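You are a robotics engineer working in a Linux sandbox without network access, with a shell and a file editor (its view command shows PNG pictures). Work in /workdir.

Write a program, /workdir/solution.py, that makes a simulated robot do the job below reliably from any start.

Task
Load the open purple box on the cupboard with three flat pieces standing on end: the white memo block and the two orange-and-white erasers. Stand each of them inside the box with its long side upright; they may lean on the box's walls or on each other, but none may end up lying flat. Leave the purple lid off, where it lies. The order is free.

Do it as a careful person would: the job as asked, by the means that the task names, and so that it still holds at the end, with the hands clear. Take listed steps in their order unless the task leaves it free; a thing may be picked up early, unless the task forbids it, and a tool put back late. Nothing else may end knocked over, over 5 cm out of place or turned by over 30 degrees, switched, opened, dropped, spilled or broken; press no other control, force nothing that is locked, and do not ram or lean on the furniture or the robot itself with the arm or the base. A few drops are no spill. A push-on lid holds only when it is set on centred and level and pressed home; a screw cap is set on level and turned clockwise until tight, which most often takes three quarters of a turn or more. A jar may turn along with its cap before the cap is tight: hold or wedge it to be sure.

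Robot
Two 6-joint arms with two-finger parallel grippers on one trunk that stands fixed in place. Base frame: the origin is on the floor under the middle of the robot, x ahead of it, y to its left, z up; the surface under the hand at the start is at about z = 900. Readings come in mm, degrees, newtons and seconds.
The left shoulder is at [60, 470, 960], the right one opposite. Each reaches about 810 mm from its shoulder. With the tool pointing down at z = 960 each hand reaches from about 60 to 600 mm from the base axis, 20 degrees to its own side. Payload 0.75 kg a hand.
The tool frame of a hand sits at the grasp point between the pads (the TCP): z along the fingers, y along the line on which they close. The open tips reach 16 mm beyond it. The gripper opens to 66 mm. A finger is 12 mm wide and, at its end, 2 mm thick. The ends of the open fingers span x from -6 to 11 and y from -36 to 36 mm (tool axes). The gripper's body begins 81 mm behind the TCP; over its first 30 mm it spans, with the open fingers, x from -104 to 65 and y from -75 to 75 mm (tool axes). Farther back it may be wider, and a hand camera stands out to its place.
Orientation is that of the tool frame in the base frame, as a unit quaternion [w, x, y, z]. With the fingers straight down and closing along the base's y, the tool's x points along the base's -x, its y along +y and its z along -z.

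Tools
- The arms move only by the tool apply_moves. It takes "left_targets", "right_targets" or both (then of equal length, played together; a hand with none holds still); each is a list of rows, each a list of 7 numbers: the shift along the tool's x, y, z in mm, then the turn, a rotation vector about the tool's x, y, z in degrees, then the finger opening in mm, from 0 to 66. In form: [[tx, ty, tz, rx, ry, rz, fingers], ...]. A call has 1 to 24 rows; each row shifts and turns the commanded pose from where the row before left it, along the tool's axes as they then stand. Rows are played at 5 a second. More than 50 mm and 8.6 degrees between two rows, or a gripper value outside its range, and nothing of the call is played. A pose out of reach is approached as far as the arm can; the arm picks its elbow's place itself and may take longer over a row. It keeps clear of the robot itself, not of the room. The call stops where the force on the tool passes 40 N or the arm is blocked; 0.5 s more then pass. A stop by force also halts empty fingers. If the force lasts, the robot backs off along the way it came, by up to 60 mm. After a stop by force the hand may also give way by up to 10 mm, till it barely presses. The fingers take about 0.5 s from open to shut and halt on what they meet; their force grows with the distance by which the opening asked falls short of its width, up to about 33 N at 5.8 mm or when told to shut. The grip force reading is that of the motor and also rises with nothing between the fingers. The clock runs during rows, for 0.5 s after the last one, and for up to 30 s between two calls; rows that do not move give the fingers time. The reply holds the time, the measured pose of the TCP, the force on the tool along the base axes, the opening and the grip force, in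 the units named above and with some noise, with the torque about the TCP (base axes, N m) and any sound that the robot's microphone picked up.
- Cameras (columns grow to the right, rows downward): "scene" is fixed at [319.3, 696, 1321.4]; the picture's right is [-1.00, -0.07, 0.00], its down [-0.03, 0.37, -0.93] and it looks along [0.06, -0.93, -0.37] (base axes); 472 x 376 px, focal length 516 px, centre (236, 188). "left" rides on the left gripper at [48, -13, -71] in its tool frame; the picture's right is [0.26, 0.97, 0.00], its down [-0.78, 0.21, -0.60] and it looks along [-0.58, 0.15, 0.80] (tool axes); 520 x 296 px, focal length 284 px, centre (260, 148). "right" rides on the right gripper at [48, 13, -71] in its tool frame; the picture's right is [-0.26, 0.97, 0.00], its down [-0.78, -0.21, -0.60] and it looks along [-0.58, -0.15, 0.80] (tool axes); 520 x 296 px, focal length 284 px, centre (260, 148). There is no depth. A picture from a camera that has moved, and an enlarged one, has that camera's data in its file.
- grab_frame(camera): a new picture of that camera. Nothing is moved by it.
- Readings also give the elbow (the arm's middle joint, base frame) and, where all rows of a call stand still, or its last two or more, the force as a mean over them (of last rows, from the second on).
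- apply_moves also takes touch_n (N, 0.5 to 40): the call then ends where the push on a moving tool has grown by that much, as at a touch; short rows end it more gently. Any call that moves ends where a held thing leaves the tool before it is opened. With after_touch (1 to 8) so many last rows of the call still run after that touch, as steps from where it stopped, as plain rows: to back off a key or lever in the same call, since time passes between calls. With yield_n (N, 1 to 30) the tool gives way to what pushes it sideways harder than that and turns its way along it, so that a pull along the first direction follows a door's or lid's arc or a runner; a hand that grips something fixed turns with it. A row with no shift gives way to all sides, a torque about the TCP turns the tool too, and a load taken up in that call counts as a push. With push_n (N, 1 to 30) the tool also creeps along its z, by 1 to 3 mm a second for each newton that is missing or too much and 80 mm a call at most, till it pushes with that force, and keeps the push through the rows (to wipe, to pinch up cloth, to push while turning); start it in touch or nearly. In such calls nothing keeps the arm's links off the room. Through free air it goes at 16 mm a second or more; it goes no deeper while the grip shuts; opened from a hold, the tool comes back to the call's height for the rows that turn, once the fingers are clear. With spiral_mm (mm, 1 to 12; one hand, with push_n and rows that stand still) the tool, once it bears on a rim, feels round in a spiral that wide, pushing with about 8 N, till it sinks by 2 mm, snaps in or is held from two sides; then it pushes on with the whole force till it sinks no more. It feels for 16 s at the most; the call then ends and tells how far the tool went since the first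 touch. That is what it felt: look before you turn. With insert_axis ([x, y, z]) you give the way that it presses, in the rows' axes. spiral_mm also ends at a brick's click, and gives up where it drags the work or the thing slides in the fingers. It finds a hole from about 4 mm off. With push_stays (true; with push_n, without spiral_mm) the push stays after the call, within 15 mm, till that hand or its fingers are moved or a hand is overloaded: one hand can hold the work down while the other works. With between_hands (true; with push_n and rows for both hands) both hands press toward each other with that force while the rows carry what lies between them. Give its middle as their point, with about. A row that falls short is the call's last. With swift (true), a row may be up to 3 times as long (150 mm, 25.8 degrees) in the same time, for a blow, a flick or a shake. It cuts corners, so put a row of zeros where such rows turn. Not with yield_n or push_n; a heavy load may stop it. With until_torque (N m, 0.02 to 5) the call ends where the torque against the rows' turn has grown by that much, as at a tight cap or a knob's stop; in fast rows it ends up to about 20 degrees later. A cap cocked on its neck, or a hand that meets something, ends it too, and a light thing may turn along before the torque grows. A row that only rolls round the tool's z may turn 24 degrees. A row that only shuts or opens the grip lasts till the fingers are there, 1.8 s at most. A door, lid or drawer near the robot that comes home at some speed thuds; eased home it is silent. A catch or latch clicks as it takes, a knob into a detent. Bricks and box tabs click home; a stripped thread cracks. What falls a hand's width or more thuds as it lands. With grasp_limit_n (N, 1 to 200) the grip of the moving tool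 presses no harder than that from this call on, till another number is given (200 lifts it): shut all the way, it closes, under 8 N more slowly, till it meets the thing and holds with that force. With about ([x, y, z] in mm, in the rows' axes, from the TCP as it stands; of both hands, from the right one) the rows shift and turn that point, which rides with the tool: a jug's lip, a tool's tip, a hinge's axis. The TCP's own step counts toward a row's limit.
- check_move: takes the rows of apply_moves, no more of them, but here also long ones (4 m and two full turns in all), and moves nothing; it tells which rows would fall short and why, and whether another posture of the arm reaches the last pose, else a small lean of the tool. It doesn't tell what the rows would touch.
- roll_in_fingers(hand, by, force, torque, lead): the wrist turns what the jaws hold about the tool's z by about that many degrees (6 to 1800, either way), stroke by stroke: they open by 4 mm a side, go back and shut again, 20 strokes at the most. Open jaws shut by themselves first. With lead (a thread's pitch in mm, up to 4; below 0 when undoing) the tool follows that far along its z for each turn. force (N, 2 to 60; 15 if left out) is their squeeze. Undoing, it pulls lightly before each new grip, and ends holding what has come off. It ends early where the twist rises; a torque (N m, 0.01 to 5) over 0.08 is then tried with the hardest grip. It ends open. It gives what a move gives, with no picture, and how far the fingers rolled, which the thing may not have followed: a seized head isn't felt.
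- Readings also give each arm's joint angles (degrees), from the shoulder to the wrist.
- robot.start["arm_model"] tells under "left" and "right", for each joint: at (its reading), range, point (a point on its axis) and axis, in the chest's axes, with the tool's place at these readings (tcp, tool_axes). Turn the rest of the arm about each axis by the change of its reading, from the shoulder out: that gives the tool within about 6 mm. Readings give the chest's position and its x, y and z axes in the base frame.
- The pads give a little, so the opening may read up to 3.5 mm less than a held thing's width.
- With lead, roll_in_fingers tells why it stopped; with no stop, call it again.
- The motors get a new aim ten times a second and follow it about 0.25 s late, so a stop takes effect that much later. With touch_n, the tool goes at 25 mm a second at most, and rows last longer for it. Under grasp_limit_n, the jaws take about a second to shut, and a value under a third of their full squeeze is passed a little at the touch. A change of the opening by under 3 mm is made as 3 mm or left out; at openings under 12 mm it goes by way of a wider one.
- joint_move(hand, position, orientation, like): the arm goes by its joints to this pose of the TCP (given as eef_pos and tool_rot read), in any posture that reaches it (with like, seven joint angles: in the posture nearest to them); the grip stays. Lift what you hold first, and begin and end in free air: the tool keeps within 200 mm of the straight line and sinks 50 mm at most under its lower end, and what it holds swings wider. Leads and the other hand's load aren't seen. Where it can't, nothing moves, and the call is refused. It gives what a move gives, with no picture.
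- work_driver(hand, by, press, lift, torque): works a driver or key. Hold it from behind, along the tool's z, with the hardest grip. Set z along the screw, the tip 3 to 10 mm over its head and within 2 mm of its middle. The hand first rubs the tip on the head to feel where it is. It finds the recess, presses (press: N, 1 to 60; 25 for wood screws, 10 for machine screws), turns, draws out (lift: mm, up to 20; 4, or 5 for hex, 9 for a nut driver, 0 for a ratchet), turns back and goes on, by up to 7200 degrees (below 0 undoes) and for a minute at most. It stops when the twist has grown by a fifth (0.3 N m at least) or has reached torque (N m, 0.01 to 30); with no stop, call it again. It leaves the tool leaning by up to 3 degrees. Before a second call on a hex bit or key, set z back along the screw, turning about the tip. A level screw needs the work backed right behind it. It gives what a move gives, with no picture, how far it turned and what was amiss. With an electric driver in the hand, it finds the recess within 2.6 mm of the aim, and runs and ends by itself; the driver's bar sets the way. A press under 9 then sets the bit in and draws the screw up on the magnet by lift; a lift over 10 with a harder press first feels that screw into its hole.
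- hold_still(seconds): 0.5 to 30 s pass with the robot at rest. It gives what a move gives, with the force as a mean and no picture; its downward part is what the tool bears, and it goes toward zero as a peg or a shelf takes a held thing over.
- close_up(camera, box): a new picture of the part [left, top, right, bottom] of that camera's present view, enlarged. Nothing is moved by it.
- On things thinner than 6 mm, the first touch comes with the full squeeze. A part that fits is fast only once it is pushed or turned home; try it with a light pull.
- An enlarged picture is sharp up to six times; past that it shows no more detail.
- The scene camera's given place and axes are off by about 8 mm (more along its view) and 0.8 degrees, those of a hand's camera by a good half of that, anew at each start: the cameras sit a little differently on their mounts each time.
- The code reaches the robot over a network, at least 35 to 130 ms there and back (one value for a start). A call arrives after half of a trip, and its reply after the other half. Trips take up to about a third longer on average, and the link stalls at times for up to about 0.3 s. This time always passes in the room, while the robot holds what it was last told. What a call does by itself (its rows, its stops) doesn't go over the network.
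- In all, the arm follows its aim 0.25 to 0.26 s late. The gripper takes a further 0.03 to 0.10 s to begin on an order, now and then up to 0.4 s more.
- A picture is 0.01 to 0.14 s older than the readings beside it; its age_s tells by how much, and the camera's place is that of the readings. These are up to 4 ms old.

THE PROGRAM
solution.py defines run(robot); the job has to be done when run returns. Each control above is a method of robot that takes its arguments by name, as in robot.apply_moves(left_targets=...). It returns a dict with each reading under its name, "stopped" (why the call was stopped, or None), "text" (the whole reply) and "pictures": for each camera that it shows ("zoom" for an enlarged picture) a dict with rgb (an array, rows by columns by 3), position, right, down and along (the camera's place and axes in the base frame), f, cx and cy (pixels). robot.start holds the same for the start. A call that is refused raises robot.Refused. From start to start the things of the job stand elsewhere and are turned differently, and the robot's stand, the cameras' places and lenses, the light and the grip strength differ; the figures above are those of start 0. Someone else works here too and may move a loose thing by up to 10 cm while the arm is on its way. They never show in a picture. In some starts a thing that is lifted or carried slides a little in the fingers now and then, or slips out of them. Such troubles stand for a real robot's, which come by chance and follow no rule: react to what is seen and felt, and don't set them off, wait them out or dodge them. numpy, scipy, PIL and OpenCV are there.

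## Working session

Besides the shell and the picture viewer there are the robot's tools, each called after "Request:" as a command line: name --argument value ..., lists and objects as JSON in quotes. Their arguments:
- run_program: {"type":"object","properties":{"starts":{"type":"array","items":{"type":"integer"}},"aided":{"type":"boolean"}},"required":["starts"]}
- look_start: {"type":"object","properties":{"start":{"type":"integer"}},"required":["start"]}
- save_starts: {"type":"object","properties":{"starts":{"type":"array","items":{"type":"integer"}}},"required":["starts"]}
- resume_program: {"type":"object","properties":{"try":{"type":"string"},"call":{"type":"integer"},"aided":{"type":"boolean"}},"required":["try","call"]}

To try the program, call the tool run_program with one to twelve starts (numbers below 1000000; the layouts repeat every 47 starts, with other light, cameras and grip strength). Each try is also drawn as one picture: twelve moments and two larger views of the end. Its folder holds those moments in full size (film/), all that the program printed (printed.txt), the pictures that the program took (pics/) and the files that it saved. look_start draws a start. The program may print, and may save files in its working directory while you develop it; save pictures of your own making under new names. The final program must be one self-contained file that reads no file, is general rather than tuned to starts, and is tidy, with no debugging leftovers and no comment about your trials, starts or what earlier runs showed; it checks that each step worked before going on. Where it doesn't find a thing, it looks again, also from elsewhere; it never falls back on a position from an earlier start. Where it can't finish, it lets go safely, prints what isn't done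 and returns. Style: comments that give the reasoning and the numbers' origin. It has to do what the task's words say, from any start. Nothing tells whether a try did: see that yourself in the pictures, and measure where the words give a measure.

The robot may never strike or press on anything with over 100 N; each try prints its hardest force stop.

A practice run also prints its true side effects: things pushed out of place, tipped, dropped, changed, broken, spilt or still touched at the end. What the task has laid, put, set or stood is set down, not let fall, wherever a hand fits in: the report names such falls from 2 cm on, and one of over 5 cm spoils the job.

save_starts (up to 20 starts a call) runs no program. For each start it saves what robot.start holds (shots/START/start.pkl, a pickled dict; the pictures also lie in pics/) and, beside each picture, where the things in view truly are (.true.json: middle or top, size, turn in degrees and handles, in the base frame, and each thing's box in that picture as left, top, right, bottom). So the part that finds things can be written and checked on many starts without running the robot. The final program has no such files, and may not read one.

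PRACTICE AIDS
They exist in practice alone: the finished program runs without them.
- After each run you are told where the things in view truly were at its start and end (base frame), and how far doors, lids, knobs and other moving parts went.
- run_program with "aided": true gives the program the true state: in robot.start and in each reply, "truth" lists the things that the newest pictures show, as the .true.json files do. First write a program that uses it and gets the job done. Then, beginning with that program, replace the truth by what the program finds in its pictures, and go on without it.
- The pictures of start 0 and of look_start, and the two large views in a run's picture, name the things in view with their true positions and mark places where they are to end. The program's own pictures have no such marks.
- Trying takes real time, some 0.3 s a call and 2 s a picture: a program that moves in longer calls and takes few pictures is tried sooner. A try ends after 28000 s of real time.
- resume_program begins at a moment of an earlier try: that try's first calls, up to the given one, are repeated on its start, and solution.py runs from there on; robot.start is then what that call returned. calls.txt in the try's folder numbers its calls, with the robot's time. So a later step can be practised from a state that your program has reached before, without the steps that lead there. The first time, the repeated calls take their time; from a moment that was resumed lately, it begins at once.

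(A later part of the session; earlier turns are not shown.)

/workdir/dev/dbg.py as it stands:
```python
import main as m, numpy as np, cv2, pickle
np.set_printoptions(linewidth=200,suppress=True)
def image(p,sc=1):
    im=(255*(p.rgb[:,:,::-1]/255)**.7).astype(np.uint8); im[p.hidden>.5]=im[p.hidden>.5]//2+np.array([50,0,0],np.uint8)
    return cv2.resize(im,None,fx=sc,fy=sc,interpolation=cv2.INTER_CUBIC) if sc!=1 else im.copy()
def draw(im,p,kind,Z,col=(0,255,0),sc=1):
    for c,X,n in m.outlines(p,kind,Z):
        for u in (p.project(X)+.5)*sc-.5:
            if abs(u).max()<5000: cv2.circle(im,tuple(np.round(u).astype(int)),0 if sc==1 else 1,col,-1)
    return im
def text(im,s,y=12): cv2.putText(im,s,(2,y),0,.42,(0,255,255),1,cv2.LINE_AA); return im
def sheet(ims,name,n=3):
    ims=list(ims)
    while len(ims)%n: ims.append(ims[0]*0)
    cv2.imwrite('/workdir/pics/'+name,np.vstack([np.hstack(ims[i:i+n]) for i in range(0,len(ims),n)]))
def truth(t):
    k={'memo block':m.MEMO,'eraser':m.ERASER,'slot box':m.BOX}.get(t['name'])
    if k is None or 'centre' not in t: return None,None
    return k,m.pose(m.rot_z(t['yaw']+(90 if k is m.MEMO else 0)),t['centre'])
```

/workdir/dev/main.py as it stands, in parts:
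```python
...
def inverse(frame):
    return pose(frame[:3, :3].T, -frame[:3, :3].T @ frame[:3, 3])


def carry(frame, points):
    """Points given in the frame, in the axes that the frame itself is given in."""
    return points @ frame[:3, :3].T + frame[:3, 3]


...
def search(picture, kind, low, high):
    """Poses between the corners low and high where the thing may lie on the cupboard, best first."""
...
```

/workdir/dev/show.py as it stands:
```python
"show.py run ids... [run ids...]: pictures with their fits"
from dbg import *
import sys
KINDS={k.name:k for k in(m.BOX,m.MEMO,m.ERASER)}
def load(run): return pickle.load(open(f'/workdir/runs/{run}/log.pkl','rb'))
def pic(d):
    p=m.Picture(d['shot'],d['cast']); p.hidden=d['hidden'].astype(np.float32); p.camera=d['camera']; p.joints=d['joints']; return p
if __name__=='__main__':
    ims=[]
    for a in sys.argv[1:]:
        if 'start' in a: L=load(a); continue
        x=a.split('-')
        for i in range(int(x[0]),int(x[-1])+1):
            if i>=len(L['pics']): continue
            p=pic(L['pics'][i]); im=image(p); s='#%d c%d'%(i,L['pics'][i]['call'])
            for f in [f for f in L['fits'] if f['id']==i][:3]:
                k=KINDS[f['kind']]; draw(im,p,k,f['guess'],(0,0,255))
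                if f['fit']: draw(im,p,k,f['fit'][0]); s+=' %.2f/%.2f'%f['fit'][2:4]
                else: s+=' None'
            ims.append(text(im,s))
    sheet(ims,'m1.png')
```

View /workdir/pics/m1.png

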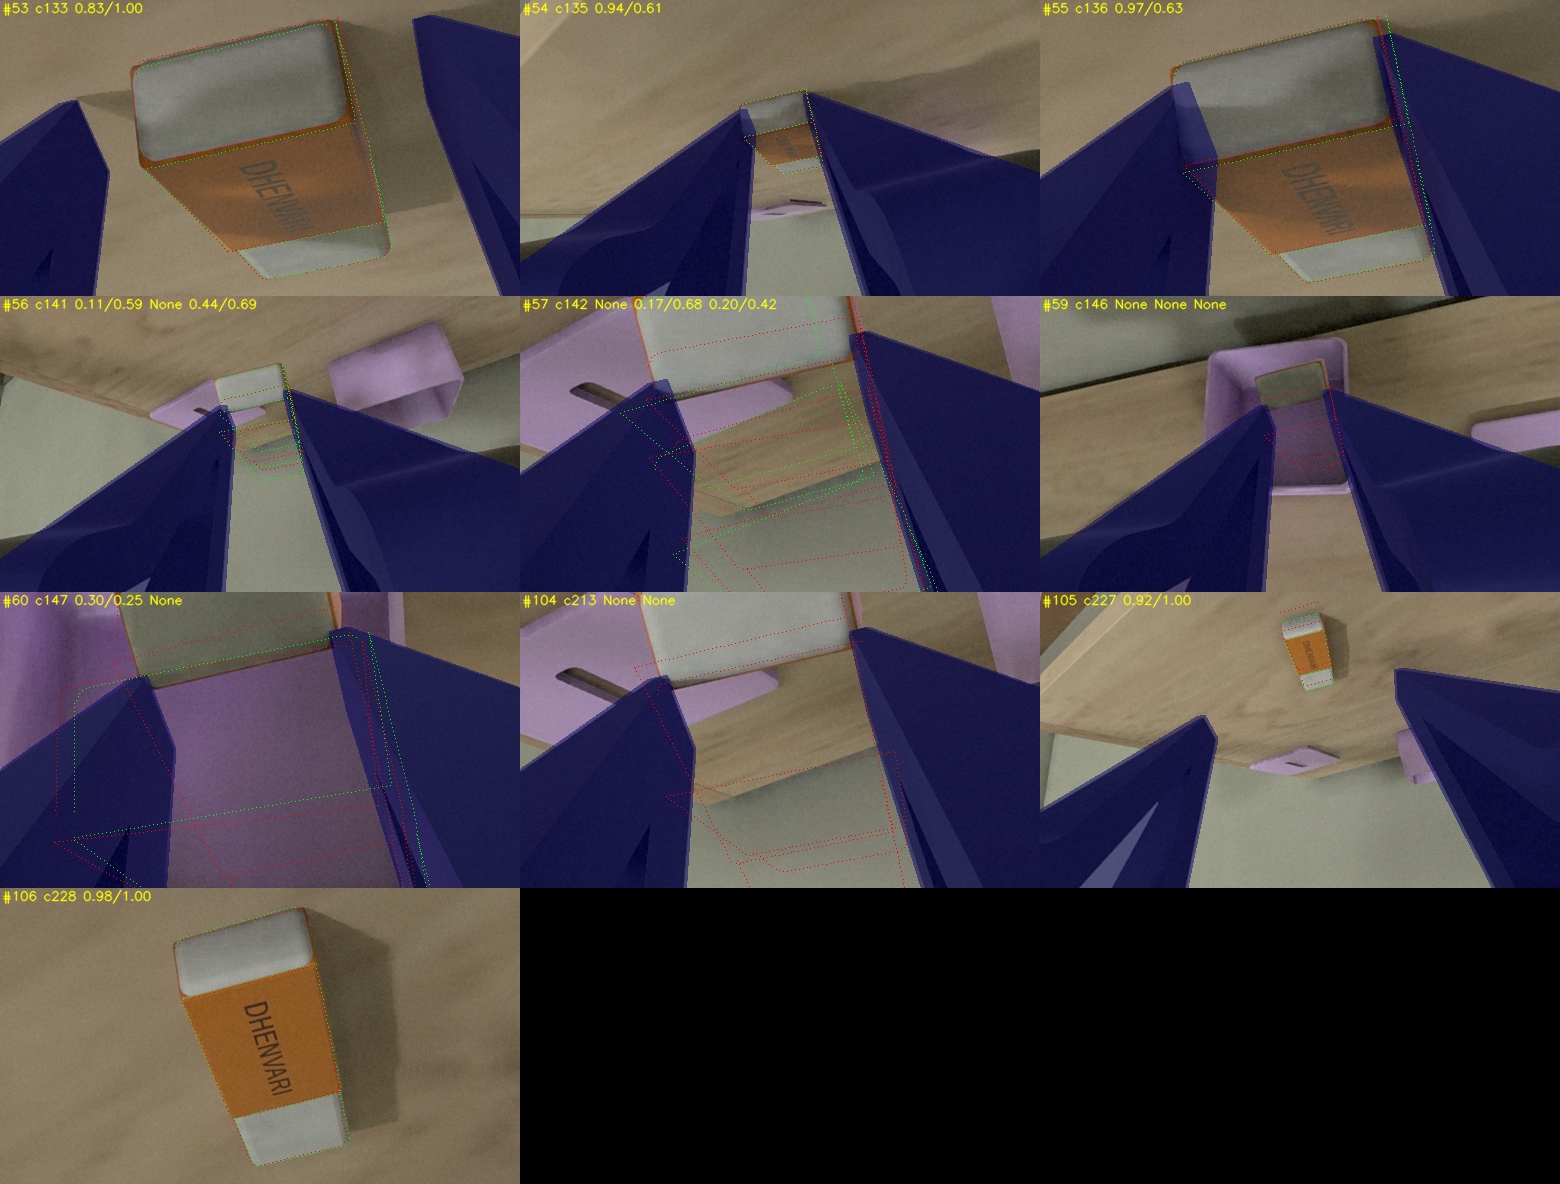

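```bash
cd /workdir/dev; grep -c 'hold#.*False' ../runs/02[5-9]*/log.txt | grep -v ':0'; grep -h 'hold#' ../runs/02[5-9]*/log.txt | wc -l; cat > t12.py <<'E'
from dbg import *
import glob,re,sys
K={'eraser':m.ERASER,'memo block':m.MEMO}
pad=np.array([(x,0,z) for z in np.arange(-10,16,.5)+.25 for x in np.arange(-12,16,.5)+.25 if -1.05-.35*(16-z)<x<8.9+.2*(16-z)])
A={k:[] for k in K}
for d in sorted(glob.glob('/workdir/runs/02[5-9]*')):
    L=pickle.load(open(d+'/log.pkl','rb'))
    for l in open(d+'/log.txt'):
        q=re.search(r'hold#(\d+) True',l)
        if q:
            i=int(q[1]); f=max((f for f in L['fits'] if f['id']==i and f['fit']),key=lambda f:f['fit'][2]); k=K[f['kind']]
            h=L['pics'][i]['mount']@f['fit'][0]; own=np.abs(m.carry(m.inverse(h),pad))
            a=((own[:,0]<k.size[0]/2)&(own[:,2]<k.size[2]/2)).sum()/4
            A[k.name].append((a,d[-12:],i))
for k,v in A.items():
    print(k,np.percentile([a[0] for a in v],[0,2,5,10,25,50,75,100])); print(sorted(v)[:14])
E
python3 t12.py
```

```text
../runs/029_start23/log.txt:12
372
eraser [ 26.25  47.36  64.85  71.15  84.    99.   108.25 144.25]
[(np.float64(26.25), '/029_start20', 81), (np.float64(35.5), '/029_start22', 106), (np.float64(43.75), '/025_start57', 89), (np.float64(45.75), 's/027_start0', 125), (np.float64(47.0), '/029_start22', 102), (np.float64(47.5), '/025_start57', 82), (np.float64(57.0), '/029_start22', 99), (np.float64(61.0), '/029_start20', 84), (np.float64(61.0), '/029_start20', 88), (np.float64(61.75), '/025_start57', 85), (np.float64(62.0), '/029_start24', 64), (np.float64(64.25), '/025_start62', 73), (np.float64(65.0), '/029_start22', 64), (np.float64(66.0), '/026_start64', 133)]
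memo block [ 77.5   116.05  121.    132.05  140.25  150.75  160.625 183.75 ]
[(np.float64(77.5), '/025_start64', 156), (np.float64(109.75), '/029_start26', 127), (np.float64(115.5), '/028_start50', 146), (np.float64(116.75), '/028_start50', 144), (np.float64(118.0), '/028_start50', 148), (np.float64(119.0), '/028_start50', 171), (np.float64(121.0), '/025_start64', 152), (np.float64(121.0), '/028_start50', 175), (np.float64(124.5), '/029_start22', 135), (np.float64(125.75), '/029_start22', 139), (np.float64(131.5), '/029_start25', 129), (np.float64(131.75), 's/027_start0', 166), (np.float64(132.0), '/029_start25', 133), (np.float64(132.25), 's/027_start0', 170)]
```

```bash
cd /workdir/dev; sed -i 's|A\[k.name\].append((a,d\[-12:\],i))|o=np.abs(m.carry(m.inverse(h),m.PINCH))-k.size/2; A[k.name].append((float(a),round(float(max(o[0],o[2])),1),d[-12:],i))|; s|print(sorted(v)\[:14\])|print(sorted(v)[:14]); print(sorted(v,key=lambda e:-e[1])[:14])|' t12.py; python3 t12.py; grep -h 'hold#\(7[0-9]\|8[0-9]\) ' ../runs/029_start20/log.txt | cut -c1-150; grep -h 'hold#\(9[0-9]\|10[0-9]\) ' ../runs/029_start22/log.txt | cut -c1-150; python3 show.py 029_start20 77 81 84 88 029_start22 99 102 106 025_start57 89 027_start0 125
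```

```text
eraser [ 26.25  47.36  64.85  71.15  84.    99.   108.25 144.25]
[(26.25, -0.3, '/029_start20', 81), (35.5, -0.3, '/029_start22', 106), (43.75, -1.4, '/025_start57', 89), (45.75, -0.4, 's/027_start0', 125), (47.0, -0.9, '/029_start22', 102), (47.5, -0.9, '/025_start57', 82), (57.0, -1.1, '/029_start22', 99), (61.0, -1.8, '/029_start20', 84), (61.0, -1.8, '/029_start20', 88), (61.75, -1.6, '/025_start57', 85), (62.0, -2.1, '/029_start24', 64), (64.25, -1.7, '/025_start62', 73), (65.0, -2.6, '/029_start22', 64), (66.0, -2.2, '/026_start64', 133)]
[(26.25, -0.3, '/029_start20', 81), (35.5, -0.3, '/029_start22', 106), (45.75, -0.4, 's/027_start0', 125), (47.5, -0.9, '/025_start57', 82), (47.0, -0.9, '/029_start22', 102), (57.0, -1.1, '/029_start22', 99), (43.75, -1.4, '/025_start57', 89), (61.75, -1.6, '/025_start57', 85), (64.25, -1.7, '/025_start62', 73), (61.0, -1.8, '/029_start20', 84), (61.0, -1.8, '/029_start20', 88), (68.25, -1.9, '/025_start62', 75), (67.75, -1.9, '/027_start16', 81), (68.75, -1.9, '/027_start16', 88)]
memo block [ 77.5   116.05  121.    132.05  140.25  150.75  160.625 183.75 ]
[(77.5, -2.8, '/025_start64', 156), (109.75, -5.7, '/029_start26', 127), (115.5, -5.1, '/028_start50', 146), (116.75, -5.2, '/028_start50', 144), (118.0, -5.3, '/028_start50', 148), (119.0, -6.0, '/028_start50', 171), (121.0, -6.0, '/028_start50', 175), (121.0, -5.6, '/025_start64', 152), (124.5, -5.6, '/029_start22', 135), (125.75, -5.7, '/029_start22', 139), (131.5, -5.7, '/029_start25', 129), (131.75, -7.0, 's/027_start0', 166), (132.0, -5.7, '/029_start25', 133), (132.25, -7.1, 's/027_start0', 170)]
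[(77.5, -2.8, '/025_start64', 156), (183.75, -4.7, '/028_start66', 156), (183.75, -4.7, '/028_start66', 160), (179.5, -4.9, '/025_start53', 124), (183.75, -4.9, '/028_start66', 158), (178.0, -5.0, '/025_start53', 120), (177.25, -5.0, '/025_start53', 122), (115.5, -5.1, '/028_start50', 146), (116.75, -5.2, '/028_start50', 144), (118.0, -5.3, '/028_start50', 148), (121.0, -5.6, '/025_start64', 152), (171.75, -5.6, 's/027_start0', 147), (171.75, -5.6, 's/027_start0', 149), (124.5, -5.6, '/029_start22', 135)]
[208 250]  hold#79 True 0.78/0.37 [-1.3 -0.2  1.7 -0.3 -0.2 -1. ] at [376.8 319.8 904.9] yaw -4.7 tilt 0.9 w 21.1 
[214 258] hold#81 True 0.82/0.32 [ 3.1 -0.3  1.7  0.7  7.1  0.5] at [ 470.5  284.  1017.7] yaw -5.6 tilt 6.1 w 21.1 
[219 266]  hold#84 True 0.97/0.78 [-0.6 -0.2  0.9 -0.2  0.6  0.3] at [ 357.2   96.3 1062.8] yaw -160.9 tilt 86.9 w 20.9 
[225 270]  hold#88 True 0.98/0.78 [ 0.   0.   0.   0.1 -0.  -0. ] at [ 416.5  112.1 1000.4] yaw -167.7 tilt 86.3 w 20.9 
[232 273] hold#97 True 0.98/0.76 [ 0.3 -3.1  0.1 -1.  -0.   0.1] at [539.4  89.8 905.9] yaw -1.7 tilt 0.9 w 21.0 
[238 279]  hold#99 True 0.91/0.71 [-1.3  0.4  2.1  0.5 -0.6  0.4] at [ 536.5   73.1 1021.1] yaw -1.6 tilt 0.9 w 21.0 
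[242 286]  hold#102 True 0.92/0.69 [-2.  -0.1  1.1  0.9 -0.7  0.1] at [ 498.7  -37.8 1018.5] yaw 67.2 tilt 89.2 w 21.0 
[248 290]  hold#106 True 0.86/0.70 [-0.6  0.2  0.9 -0.2 -0.3 -0. ] at [ 533.1  -90.  1000.3] yaw 106.6 tilt 89.5 w 21.0 
```

View /workdir/pics/m1.png

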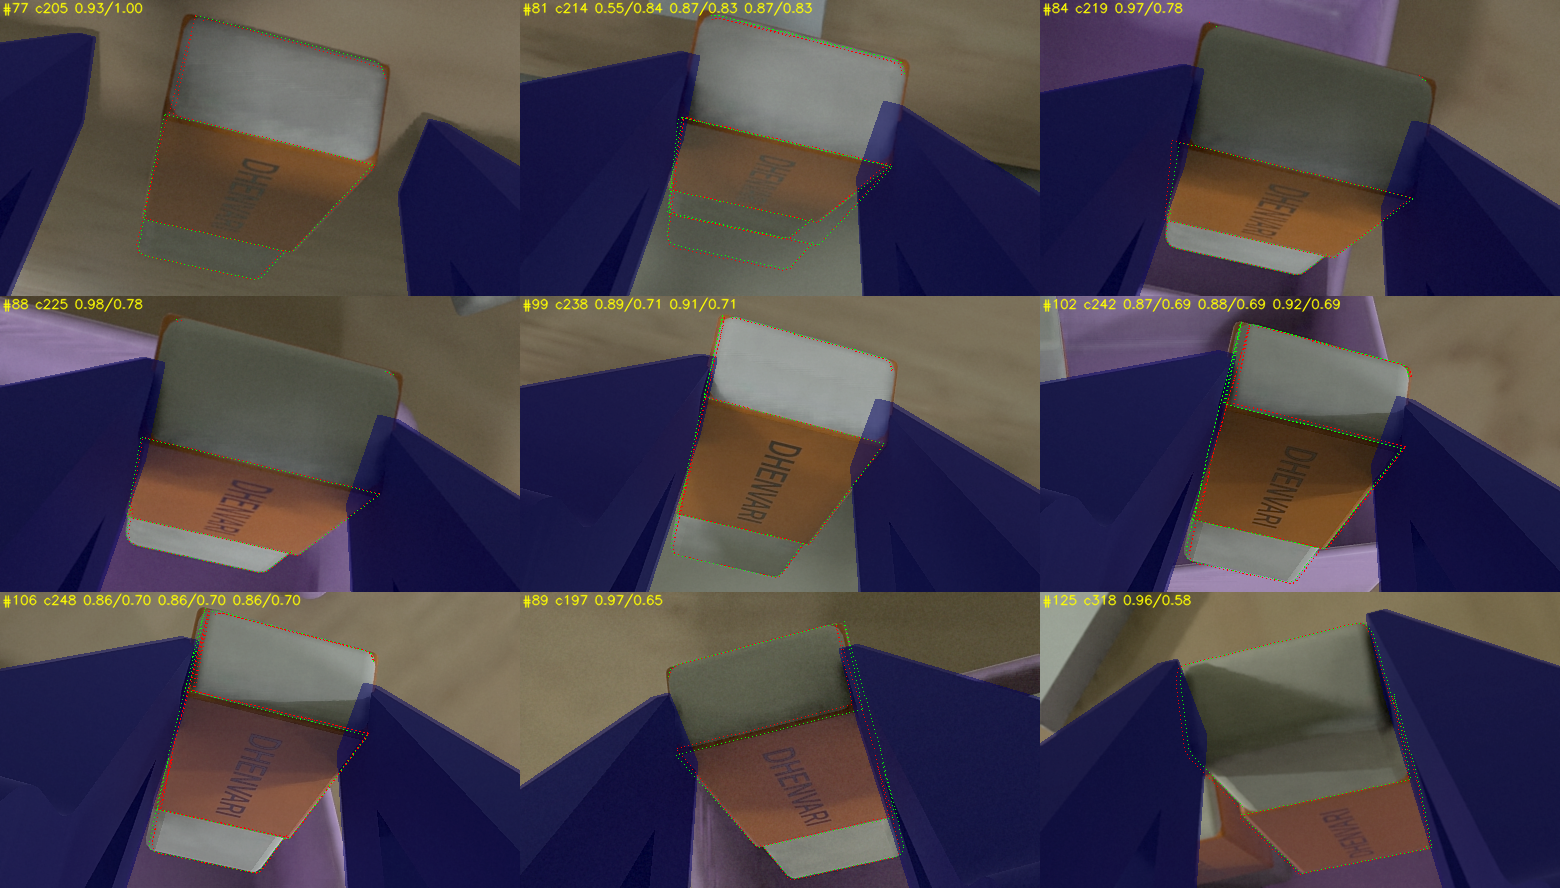

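```bash
cd /workdir; ls; wc -l src/*; cat src/h_job.py
```

```text
build.sh
chk.py
dev
fallback_024.py
lg.sh
mont.py
pics
runs
shots
solution.py
src
src_v1
src_v2
src_v3
start0
summ.py
tile.py
  105 src/a_head.py
   60 src/b_shapes.py
  327 src/c_vision.py
  268 src/d_arm.py
   83 src/e_world.py
  321 src/f_plan.py
  280 src/g_scout.py
  392 src/h_job.py
 1836 total
# ----------------------------------------------------------------------------------- handling

GRIP = 28       # N; firm, since the pieces are pinched far from their middle
DETOUR = 3      # the cost of handling a piece twice: as much as an elbow that is 24 degrees too straight
PINCH = np.array([4, 0, 12])      # the middle of the pinched patch, in the tool frame


class Job(Scout):

    def look_again(self, arm, piece):
        """From close by; a piece that is gone from there is forgotten, so that it is searched for."""
        before = piece.pose
        if not self.look(arm, piece, shown=.3):
            self.pieces.remove(piece)
            raise Trouble(f"the {piece.kind.name} is no longer where it was")
        if np.linalg.norm((piece.pose - before)[:2, 3]) > 15:
            raise Trouble(f"the {piece.kind.name} is not quite where it was")

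    def is_held(self):
        return abs(self.load.arm.width - self.load.piece.kind.size[1]) < 4

    def check_hold(self):
        """Feels that the piece is still there, and measures how it sits in the fingers.
        Returns whether the picture showed that clearly."""
        arm, piece, hold, _ = self.load
        kind = piece.kind
        if not self.is_held():
            raise Trouble(f"the {kind.name} is not in the fingers")
        # Between the pads it can slide along x and z, and turn about y.
        axes = both_blocks(arm.mount[:3, :3].T)
        spread = axes @ np.diag([4, 1, 4, 1, 6, 1]) ** 2 @ axes.T
        whole = self.view(arm, piece)
        close = self.enlarged(arm, piece, whole, inverse(arm.mount) @ hold)
        best, before = .68, inverse(arm.mount) @ hold
        for angle, slack in [(0, 1), (0, 4), (0, 10), (12, 6), (-12, 6), (25, 6), (-25, 6)]:
            guess = inverse(arm.mount) @ pose(rot_y(angle), PINCH - rot_y(angle) @ PINCH) @ hold
            rough = fit_thing(whole, kind, guess, spread, slack)
            fit = rough and fit_thing(close, kind, rough.seen, spread, min(slack, 2))
            if convincing(fit, best, .4):
                # A large slide is the less likely reading of a picture, so it has to fit all the better.
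                worth = fit.match - np.abs(difference(fit.seen, before)).max() / 100
                if worth > best:
                    best, self.load = worth, self.load._replace(hold=arm.mount @ fit.seen)
            if best > .88:
                break
        return self.load.hold is not hold

    def hoist(self, plan):
        """Tool poses that take the held piece from just over its place up to carrying height.
        It is kept low until it is away from the cupboard's edges, in case it slips."""
        arm, piece, hold, _ = self.load
        start = arm.within_reach(shifted(plan.over, (0, 0, 20)), 12)

        def room(way):
            return clearance(way, piece.kind.size[1], self.things(), (piece.kind, hold))

        for shift in [] if start is None else self.chart.refuges((start @ hold)[:3, 3]):
            low, high = shifted(start, shift), shifted(start, shift + (0, 0, 80))
            near, far = way_through(plan.over, start, low), way_through(shifted(start, shift / 2), low, high)
            if (all(arm.solve(tool, 10) is not None for tool in near + far)
                    and arm.solve(high, 25) is not None and room(near) > 3 and room(far) > 15):
                return [start, low, high]
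        return [plan.lifted]

    def pick(self, piece, plan):
        """Takes the piece up, aiming afresh from each picture on the way to it."""
        arm, kind = plan.arm, piece.kind

        def aimed_afresh():
            fresh = plan_pick(arm, kind, piece.pose, plan.end, plan.tilt, self.things(piece), margin=0)
            if fresh is None:
                raise Trouble(f"the {kind.name} can't be taken as planned")
            return fresh

        arm.failed.append(plan.grasp)
        self.bring(arm, plan.look)
        arm.grip(open_for(kind))
        self.look_again(arm, piece)
        plan = aimed_afresh()
        arm.move(plan.over, 8)
        arm.settle(plan.over, 3, 6)
        self.look_again(arm, piece)
        plan = aimed_afresh()
        arm.move(plan.grasp, 6, free=False)
        for _ in range(2):
            if not arm.settle(plan.grasp, 2, 1.5):
                raise Trouble(f"the fingers do not get round the {kind.name}")
            self.look_again(arm, piece)
            plan = aimed_afresh()
            if np.linalg.norm((arm.tool() - plan.grasp)[:3, 3]) < 3:
                break
        arm.grip(0, grasp_limit_n=GRIP)
        self.load, piece.spot = Load(arm, piece, inverse(arm.tool()) @ piece.pose, plan), None
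        self.check_hold()
        arm.failed.pop()
        self.chart.clear_under(piece)
        arm.move(plan.over, 8)
        for tool in self.hoist(plan):
            arm.move(tool)
        self.check_hold()

    def lower(self, start, down):
        """From start until the piece rests, which should be at down.  Returns False, with the hand
        back at start, if it is stopped well short of that."""
        arm, way = self.load.arm, difference(start, down)
        # In stages, so that the hand presses but little on anything that is in its way.
        for height in np.linspace(way[2], 10, int(way[2] / 25) + 2)[1:]:
            halt = nudged(down, way * height / way[2])
            arm.move(halt, 6, free=False)
            if height > 10 and arm.tool()[2, 3] > halt[2, 3] + 10:
                break
        else:
            arm.settle(halt, 2, 8)
            for depth in (2, 5, 8):
                before = arm.tool()[2, 3]
                arm.move(shifted(down, (0, 0, -depth)), 3, free=False)
                gap = arm.tool()[2, 3] - down[2, 3]
                if gap < 1 or abs(before - arm.tool()[2, 3]) < 1:
                    break
            # A piece that has slid in the fingers touches early.  The arm yields by 1 mm a newton,
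            # and would spring down by as much when it lets go.
            if gap < 16:
                if gap + depth > 6:
                    arm.move(shifted(down, (0, 0, gap - 3)), 3, free=False)
                return True
        arm.move(start, 8)
        return False

    def let_go(self, opening):
        arm, piece, hold, _ = self.load
        piece.pose, self.load = arm.tool() @ hold, None
        arm.grip(opening)

    def lay(self, plan):
        """Lays the held piece flat on the cupboard, going the way of a Pick backwards."""
        arm, piece = self.load[:2]
        way = self.hoist(plan)[::-1] + [plan.over, plan.grasp]
        self.travel(arm, way[0])
        self.check_hold()
        sag = max(0, TABLE - carry(plan.grasp @ self.load.hold, piece.kind.hull)[:, 2].min())
        *way, over, down = (arm.within_reach(shifted(tool, (0, 0, sag)), 4) for tool in way[1:])
        for tool in way + [over]:
            arm.move(tool)
        if not self.lower(over, down):
            raise Trouble(f"something is under the {piece.kind.name}")
        self.let_go(open_for(piece.kind))
        arm.move(over, 8)
        self.rise(arm)
        self.look_after(arm, piece, plan.look)

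    def look_after(self, arm, piece, tool):
        """Sees where a piece has got to; if it is not there, it is forgotten and searched for."""
        arm.grip(WIDE)
        self.travel(arm, arm.within_reach(tool))
        piece.pose = lying(piece.kind, *piece.pose[:2, 3], bearing(piece.pose[:, 0]))
        if not self.look(arm, piece):
            self.pieces.remove(piece)

    def draw(self, piece, plan):
        """Slides a piece along the cupboard with the fingertips."""
        arm, planned = plan.arm, piece.pose
        arm.failed.append(plan.start)
        self.bring(arm, plan.look)
        self.look_again(arm, piece)
        before = piece.pose
        look, over, start, finish, clear, place = (shifted(each, (before - planned)[:3, 3]) for each in plan[2:8])
        arm.grip(plan.opening)
        arm.move(over, 8)
        arm.settle(over, 2, 3)
        piece.pose, piece.spot = place, None
        arm.move(start, 4, free=False)
        arm.move(finish, 5, free=False)
        arm.move(arm.within_reach(clear, 8), 10)
        self.look_after(arm, piece, shifted(look, (place - before)[:3, 3]))
        if np.linalg.norm((piece.pose - before)[:2, 3]) < 8:
            raise Trouble(f"the {piece.kind.name} does not slide")

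    def vantage(self, arm, ready):
        """A pose near ready from which the camera sees the box past the fingers and their load."""
        picture, axes = self.view(arm), rot_z(bearing(ready[:, 2]))

        def worth(tool):
            shown = picture.shows(carry(inverse(tool @ arm.mount) @ self.box.pose, BOX.hull))
            return min(shown, .6) - np.linalg.norm((tool - ready)[:3, 3]) / 700

        shifts = itertools.product((0, -30, -60), (0, -45, 45, -90, 90), (0, 40))
        tools = (arm.within_reach(shifted(ready, axes @ shift)) for shift in shifts)
        return max((tool for tool in tools if tool is not None), key=worth)

    def aim_into_box(self):
        """Brings the held piece over the box, until neither has shifted since the way in was planned."""
        arm, piece, _, pick = self.load
        kind = piece.kind

        def updated(plan, before):
            """The plan for the same place in the box as it is now seen, or None if that won't do."""
            shift = (self.box.pose - before)[:3, 3]
            if np.linalg.norm(shift) > 10 or abs(wrapped(bearing(self.box.pose[:, 0]) - bearing(before[:, 0]), 90)) > 4:
                return None
            stand = plan.stand._replace(place=shifted(plan.stand.place, shift))
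            return plan_put(arm, kind, self.load.hold, stand, self.things(), margin=0)

        for _ in range(5):
            plan = best_put(arm, kind, self.load.hold, stands(kind, pick.end, self.box, self.standing()), self.things())
            if plan is None:
                break
            self.travel(arm, self.vantage(arm, plan.ready))
            before, measured = self.box.pose, self.check_hold()
            if not self.look(arm, self.box, shown=.2):
                self.find_box(arm)
            plan = updated(plan, before)
            if plan is None:
                continue
            self.travel(arm, plan.ready)
            arm.move(plan.entry)
            before, measured = self.box.pose, self.check_hold() or measured
            # Here the hand may hide the box's outline; its colour still tells whether it is there.
            if not self.look(arm, self.box, shown=.2):
                picture = self.view(arm, self.box)
                measured &= not picture.lacks("purple", carry(inverse(picture.camera) @ before, BOX.hull))
            fresh = updated(plan, before)
            if fresh and measured:
                return fresh
            arm.failed.append(plan.down)
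            arm.move(plan.ready)
        raise Trouble(f"there is no way into the box with the {kind.name} as it is held")

    def put(self):
        """Stands the held piece in the box."""
        arm, piece = self.load[:2]
        for _ in range(3):
            plan = self.aim_into_box()
            arm.failed.append(plan.down)
            arm.move(plan.entry, 8)
            arm.settle(plan.entry, 3, 6)
            if self.lower(plan.entry, plan.down):
                break
            arm.move(plan.ready)
        else:
            raise Trouble(f"the {piece.kind.name} does not go down into the box")
        arm.failed.pop()
        self.let_go(release_for(piece.kind))
        piece.pose, piece.standing = self.on_foot(piece), True
        early = (0, 0, max(0, arm.tool()[2, 3] - plan.down[2, 3]))
        arm.move(arm.within_reach(shifted(plan.off, early), 4), 4)
        arm.move(plan.entry, 10)
        arm.move(plan.ready, 20)
        arm.grip(WIDE)
        self.look(arm, self.box, shown=.25)
        if not self.seen_standing(arm, piece):
            self.inspect([piece])

    def on_foot(self, piece):
        """Where a piece that is let go nearly upright comes to stand on the box's floor."""
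        up = piece.pose[:3, 0] * np.sign(piece.pose[2, 0])
        foot = piece.pose[:3, 3] - up * piece.kind.size[0] / 2
        height = self.box.pose[2, 3] - BOX.size[2] / 2 + BOX_FLOOR + piece.kind.size[0] / 2
        return pose(turn(np.cross(up, (0, 0, 1)) / DEG) @ piece.pose[:3, :3], (*foot[:2], height))

    def seen_standing(self, arm, piece):
        """Whether the picture shows the piece upright in the box, near where it was left."""
        kind, whole = piece.kind, self.view(arm, piece)
        guess = inverse(whole.camera) @ piece.pose
        if whole.shows(carry(guess, kind.hull)) < .25:
            return False
        close = self.view(arm, piece, whole, whole.project(carry(guess, cuboid(kind.size + 16))))
        for lean, slack in ((1.5, 2), (1.5, 5), (1.5, 10), (8, 7)):       # it may also have tipped against something
            spread = level_spread(whole, 5, 2, lean, 8)
            rough = fit_thing(whole, kind, guess, spread, slack)
            fit = rough and fit_thing(close, kind, rough.seen, spread, 2)
            if convincing(fit, .6, .25):
                place = close.camera @ fit.seen
                if abs(place[2, 0]) > np.cos(25 * DEG) and np.linalg.norm((place - piece.pose)[:3, 3]) < 15:
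                    piece.pose = place if fit.shown > .5 else piece.pose
                    return True
        return False

    def inspect(self, pieces):
        """Looks into the box from several sides until each of pieces has been seen standing.
        One that isn't is looked for elsewhere; returns those that are nowhere to be seen."""
        unseen = list(pieces)
        for arm, aside in itertools.product(self.working(), (0, 40, -40, 20, -20)):
            # From as steeply above as the arm can reach.
            tools = (self.aimed(arm, self.box.pose[:3, 3], aside, tilt, 180) for tilt in range(35, 75, 5))
            tool = next((tool for tool in tools if tool is not None), None)
            if tool is not None and unseen:
                self.bring(arm, tool)
                if self.look(arm, self.box, shown=.25):
                    unseen = [piece for piece in unseen if not self.seen_standing(arm, piece)]
        if unseen:
            self.pieces = [piece for piece in self.pieces if piece not in unseen]
            self.sweep(self.working(), PIECES, [OVERLOOKS])
            # What is not found lying anywhere is most likely hidden behind another piece.
            for piece in list(unseen):
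                if self.missing(piece.kind):
                    self.pieces.append(piece)
                else:
                    unseen.remove(piece)
        return unseen

    def rise(self, arm):
        """Straight up, as far as the arm can, till the hand is clear of everything low."""
        here = arm.tool()
        high = arm.within_reach(shifted(here, (0, 0, TABLE + 160 - here[2, 3])), 12)
        if high is not None and here[2, 3] < TABLE + 150:
            arm.move(high, 15)

    def recover(self):
        """After a trouble: what is still held goes back to where it lay, and the hands go up."""
        if self.load:
            arm, piece = self.load[:2]
            arm.rest()
            if self.is_held():
                self.rise(arm)
                self.lay(self.load.pick)
            else:
                self.pieces.remove(piece)
                self.load = None
                if arm.tool()[2, 3] < TABLE + 40:       # it may be pinched askew
                    arm.grip(max(open_for(piece.kind), min(WIDE, arm.width + 8)))
        for arm in self.arms:
            self.rise(arm)
            if arm.opening < WIDE:
                arm.grip(WIDE)

    def advance(self, waiting):
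        """Takes one piece a step further: into the box if an arm can do that with one grasp."""
        stale = True
        # The erasers go first, to the far side, where the memo block before them fences them in.
        for _, group in itertools.groupby(sorted(waiting, key=lambda piece: piece.kind.name), lambda piece: piece.kind.name):
            options = [Options(self.working(), piece, self.box, self.things(piece)) for piece in group]
            plans = [(each.direct(each.piece.pose), each.piece, 0) for each in options]
            if not any(plan and plan.cost < 2 * DETOUR for plan, _, _ in plans):
                if stale:
                    self.make_chart()
                    stale = False
                for each in options:
                    self.chart.clear_under(each.piece)
                    plans.append((each.relay(self.chart) or each.draw(self.chart), each.piece, DETOUR))
            plan, piece, _ = min(plans, key=lambda entry: entry[0].cost + entry[2] if entry[0] else np.inf)
            if isinstance(plan, Pick):
                self.pick(piece, plan)
                return self.put()
            if isinstance(plan, Relay):
                self.pick(piece, plan.pick)
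                return self.lay(plan.lay)
            if isinstance(plan, Draw):
                return self.draw(piece, plan)
        self.pieces = self.standing()       # perhaps they are not quite as they were seen
        raise Trouble(f"neither arm can get at the {waiting[0].kind.name}")

    def step(self):
        """Does the next thing that is needed.  At the end returns what there is to report."""
        if self.chart is None:
            self.get_bearings()
        complete = self.sweep(self.working(), PIECES)
        waiting = [piece for piece in self.pieces if not piece.standing]
        if waiting:
            return self.advance(waiting)
        if not complete:
            raise Trouble("a piece is nowhere to be seen")
        unseen = self.inspect(self.pieces)
        if len(self.standing()) < 3:
            return None
        return "All three pieces were stood in the box." + "".join(
            f" The last look did not show one {piece.kind.name}." for piece in unseen)

    def do(self):
        report, troubles, upset = None, [], False
        for _ in range(40):
            try:
                if upset:
                    self.recover()
                    upset = False
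                # Give up once the same thing has gone wrong four times, or too much has.
                if report or len(troubles) > 10 or any(troubles.count(each) > 3 for each in troubles):
                    for arm in self.arms:
                        self.park(arm)
                    break
                report = self.step()
            except Trouble as trouble:
                print(f"Trouble: {trouble}.")
                troubles.append(str(trouble))
                upset = True
        left = [MEMO.name, ERASER.name, ERASER.name]
        for piece in self.standing():
            left.remove(piece.kind.name)
        print(report or f"Not done: not standing in the box: {', '.join(left)}.")


def run(robot):
    Job(robot).do()
```

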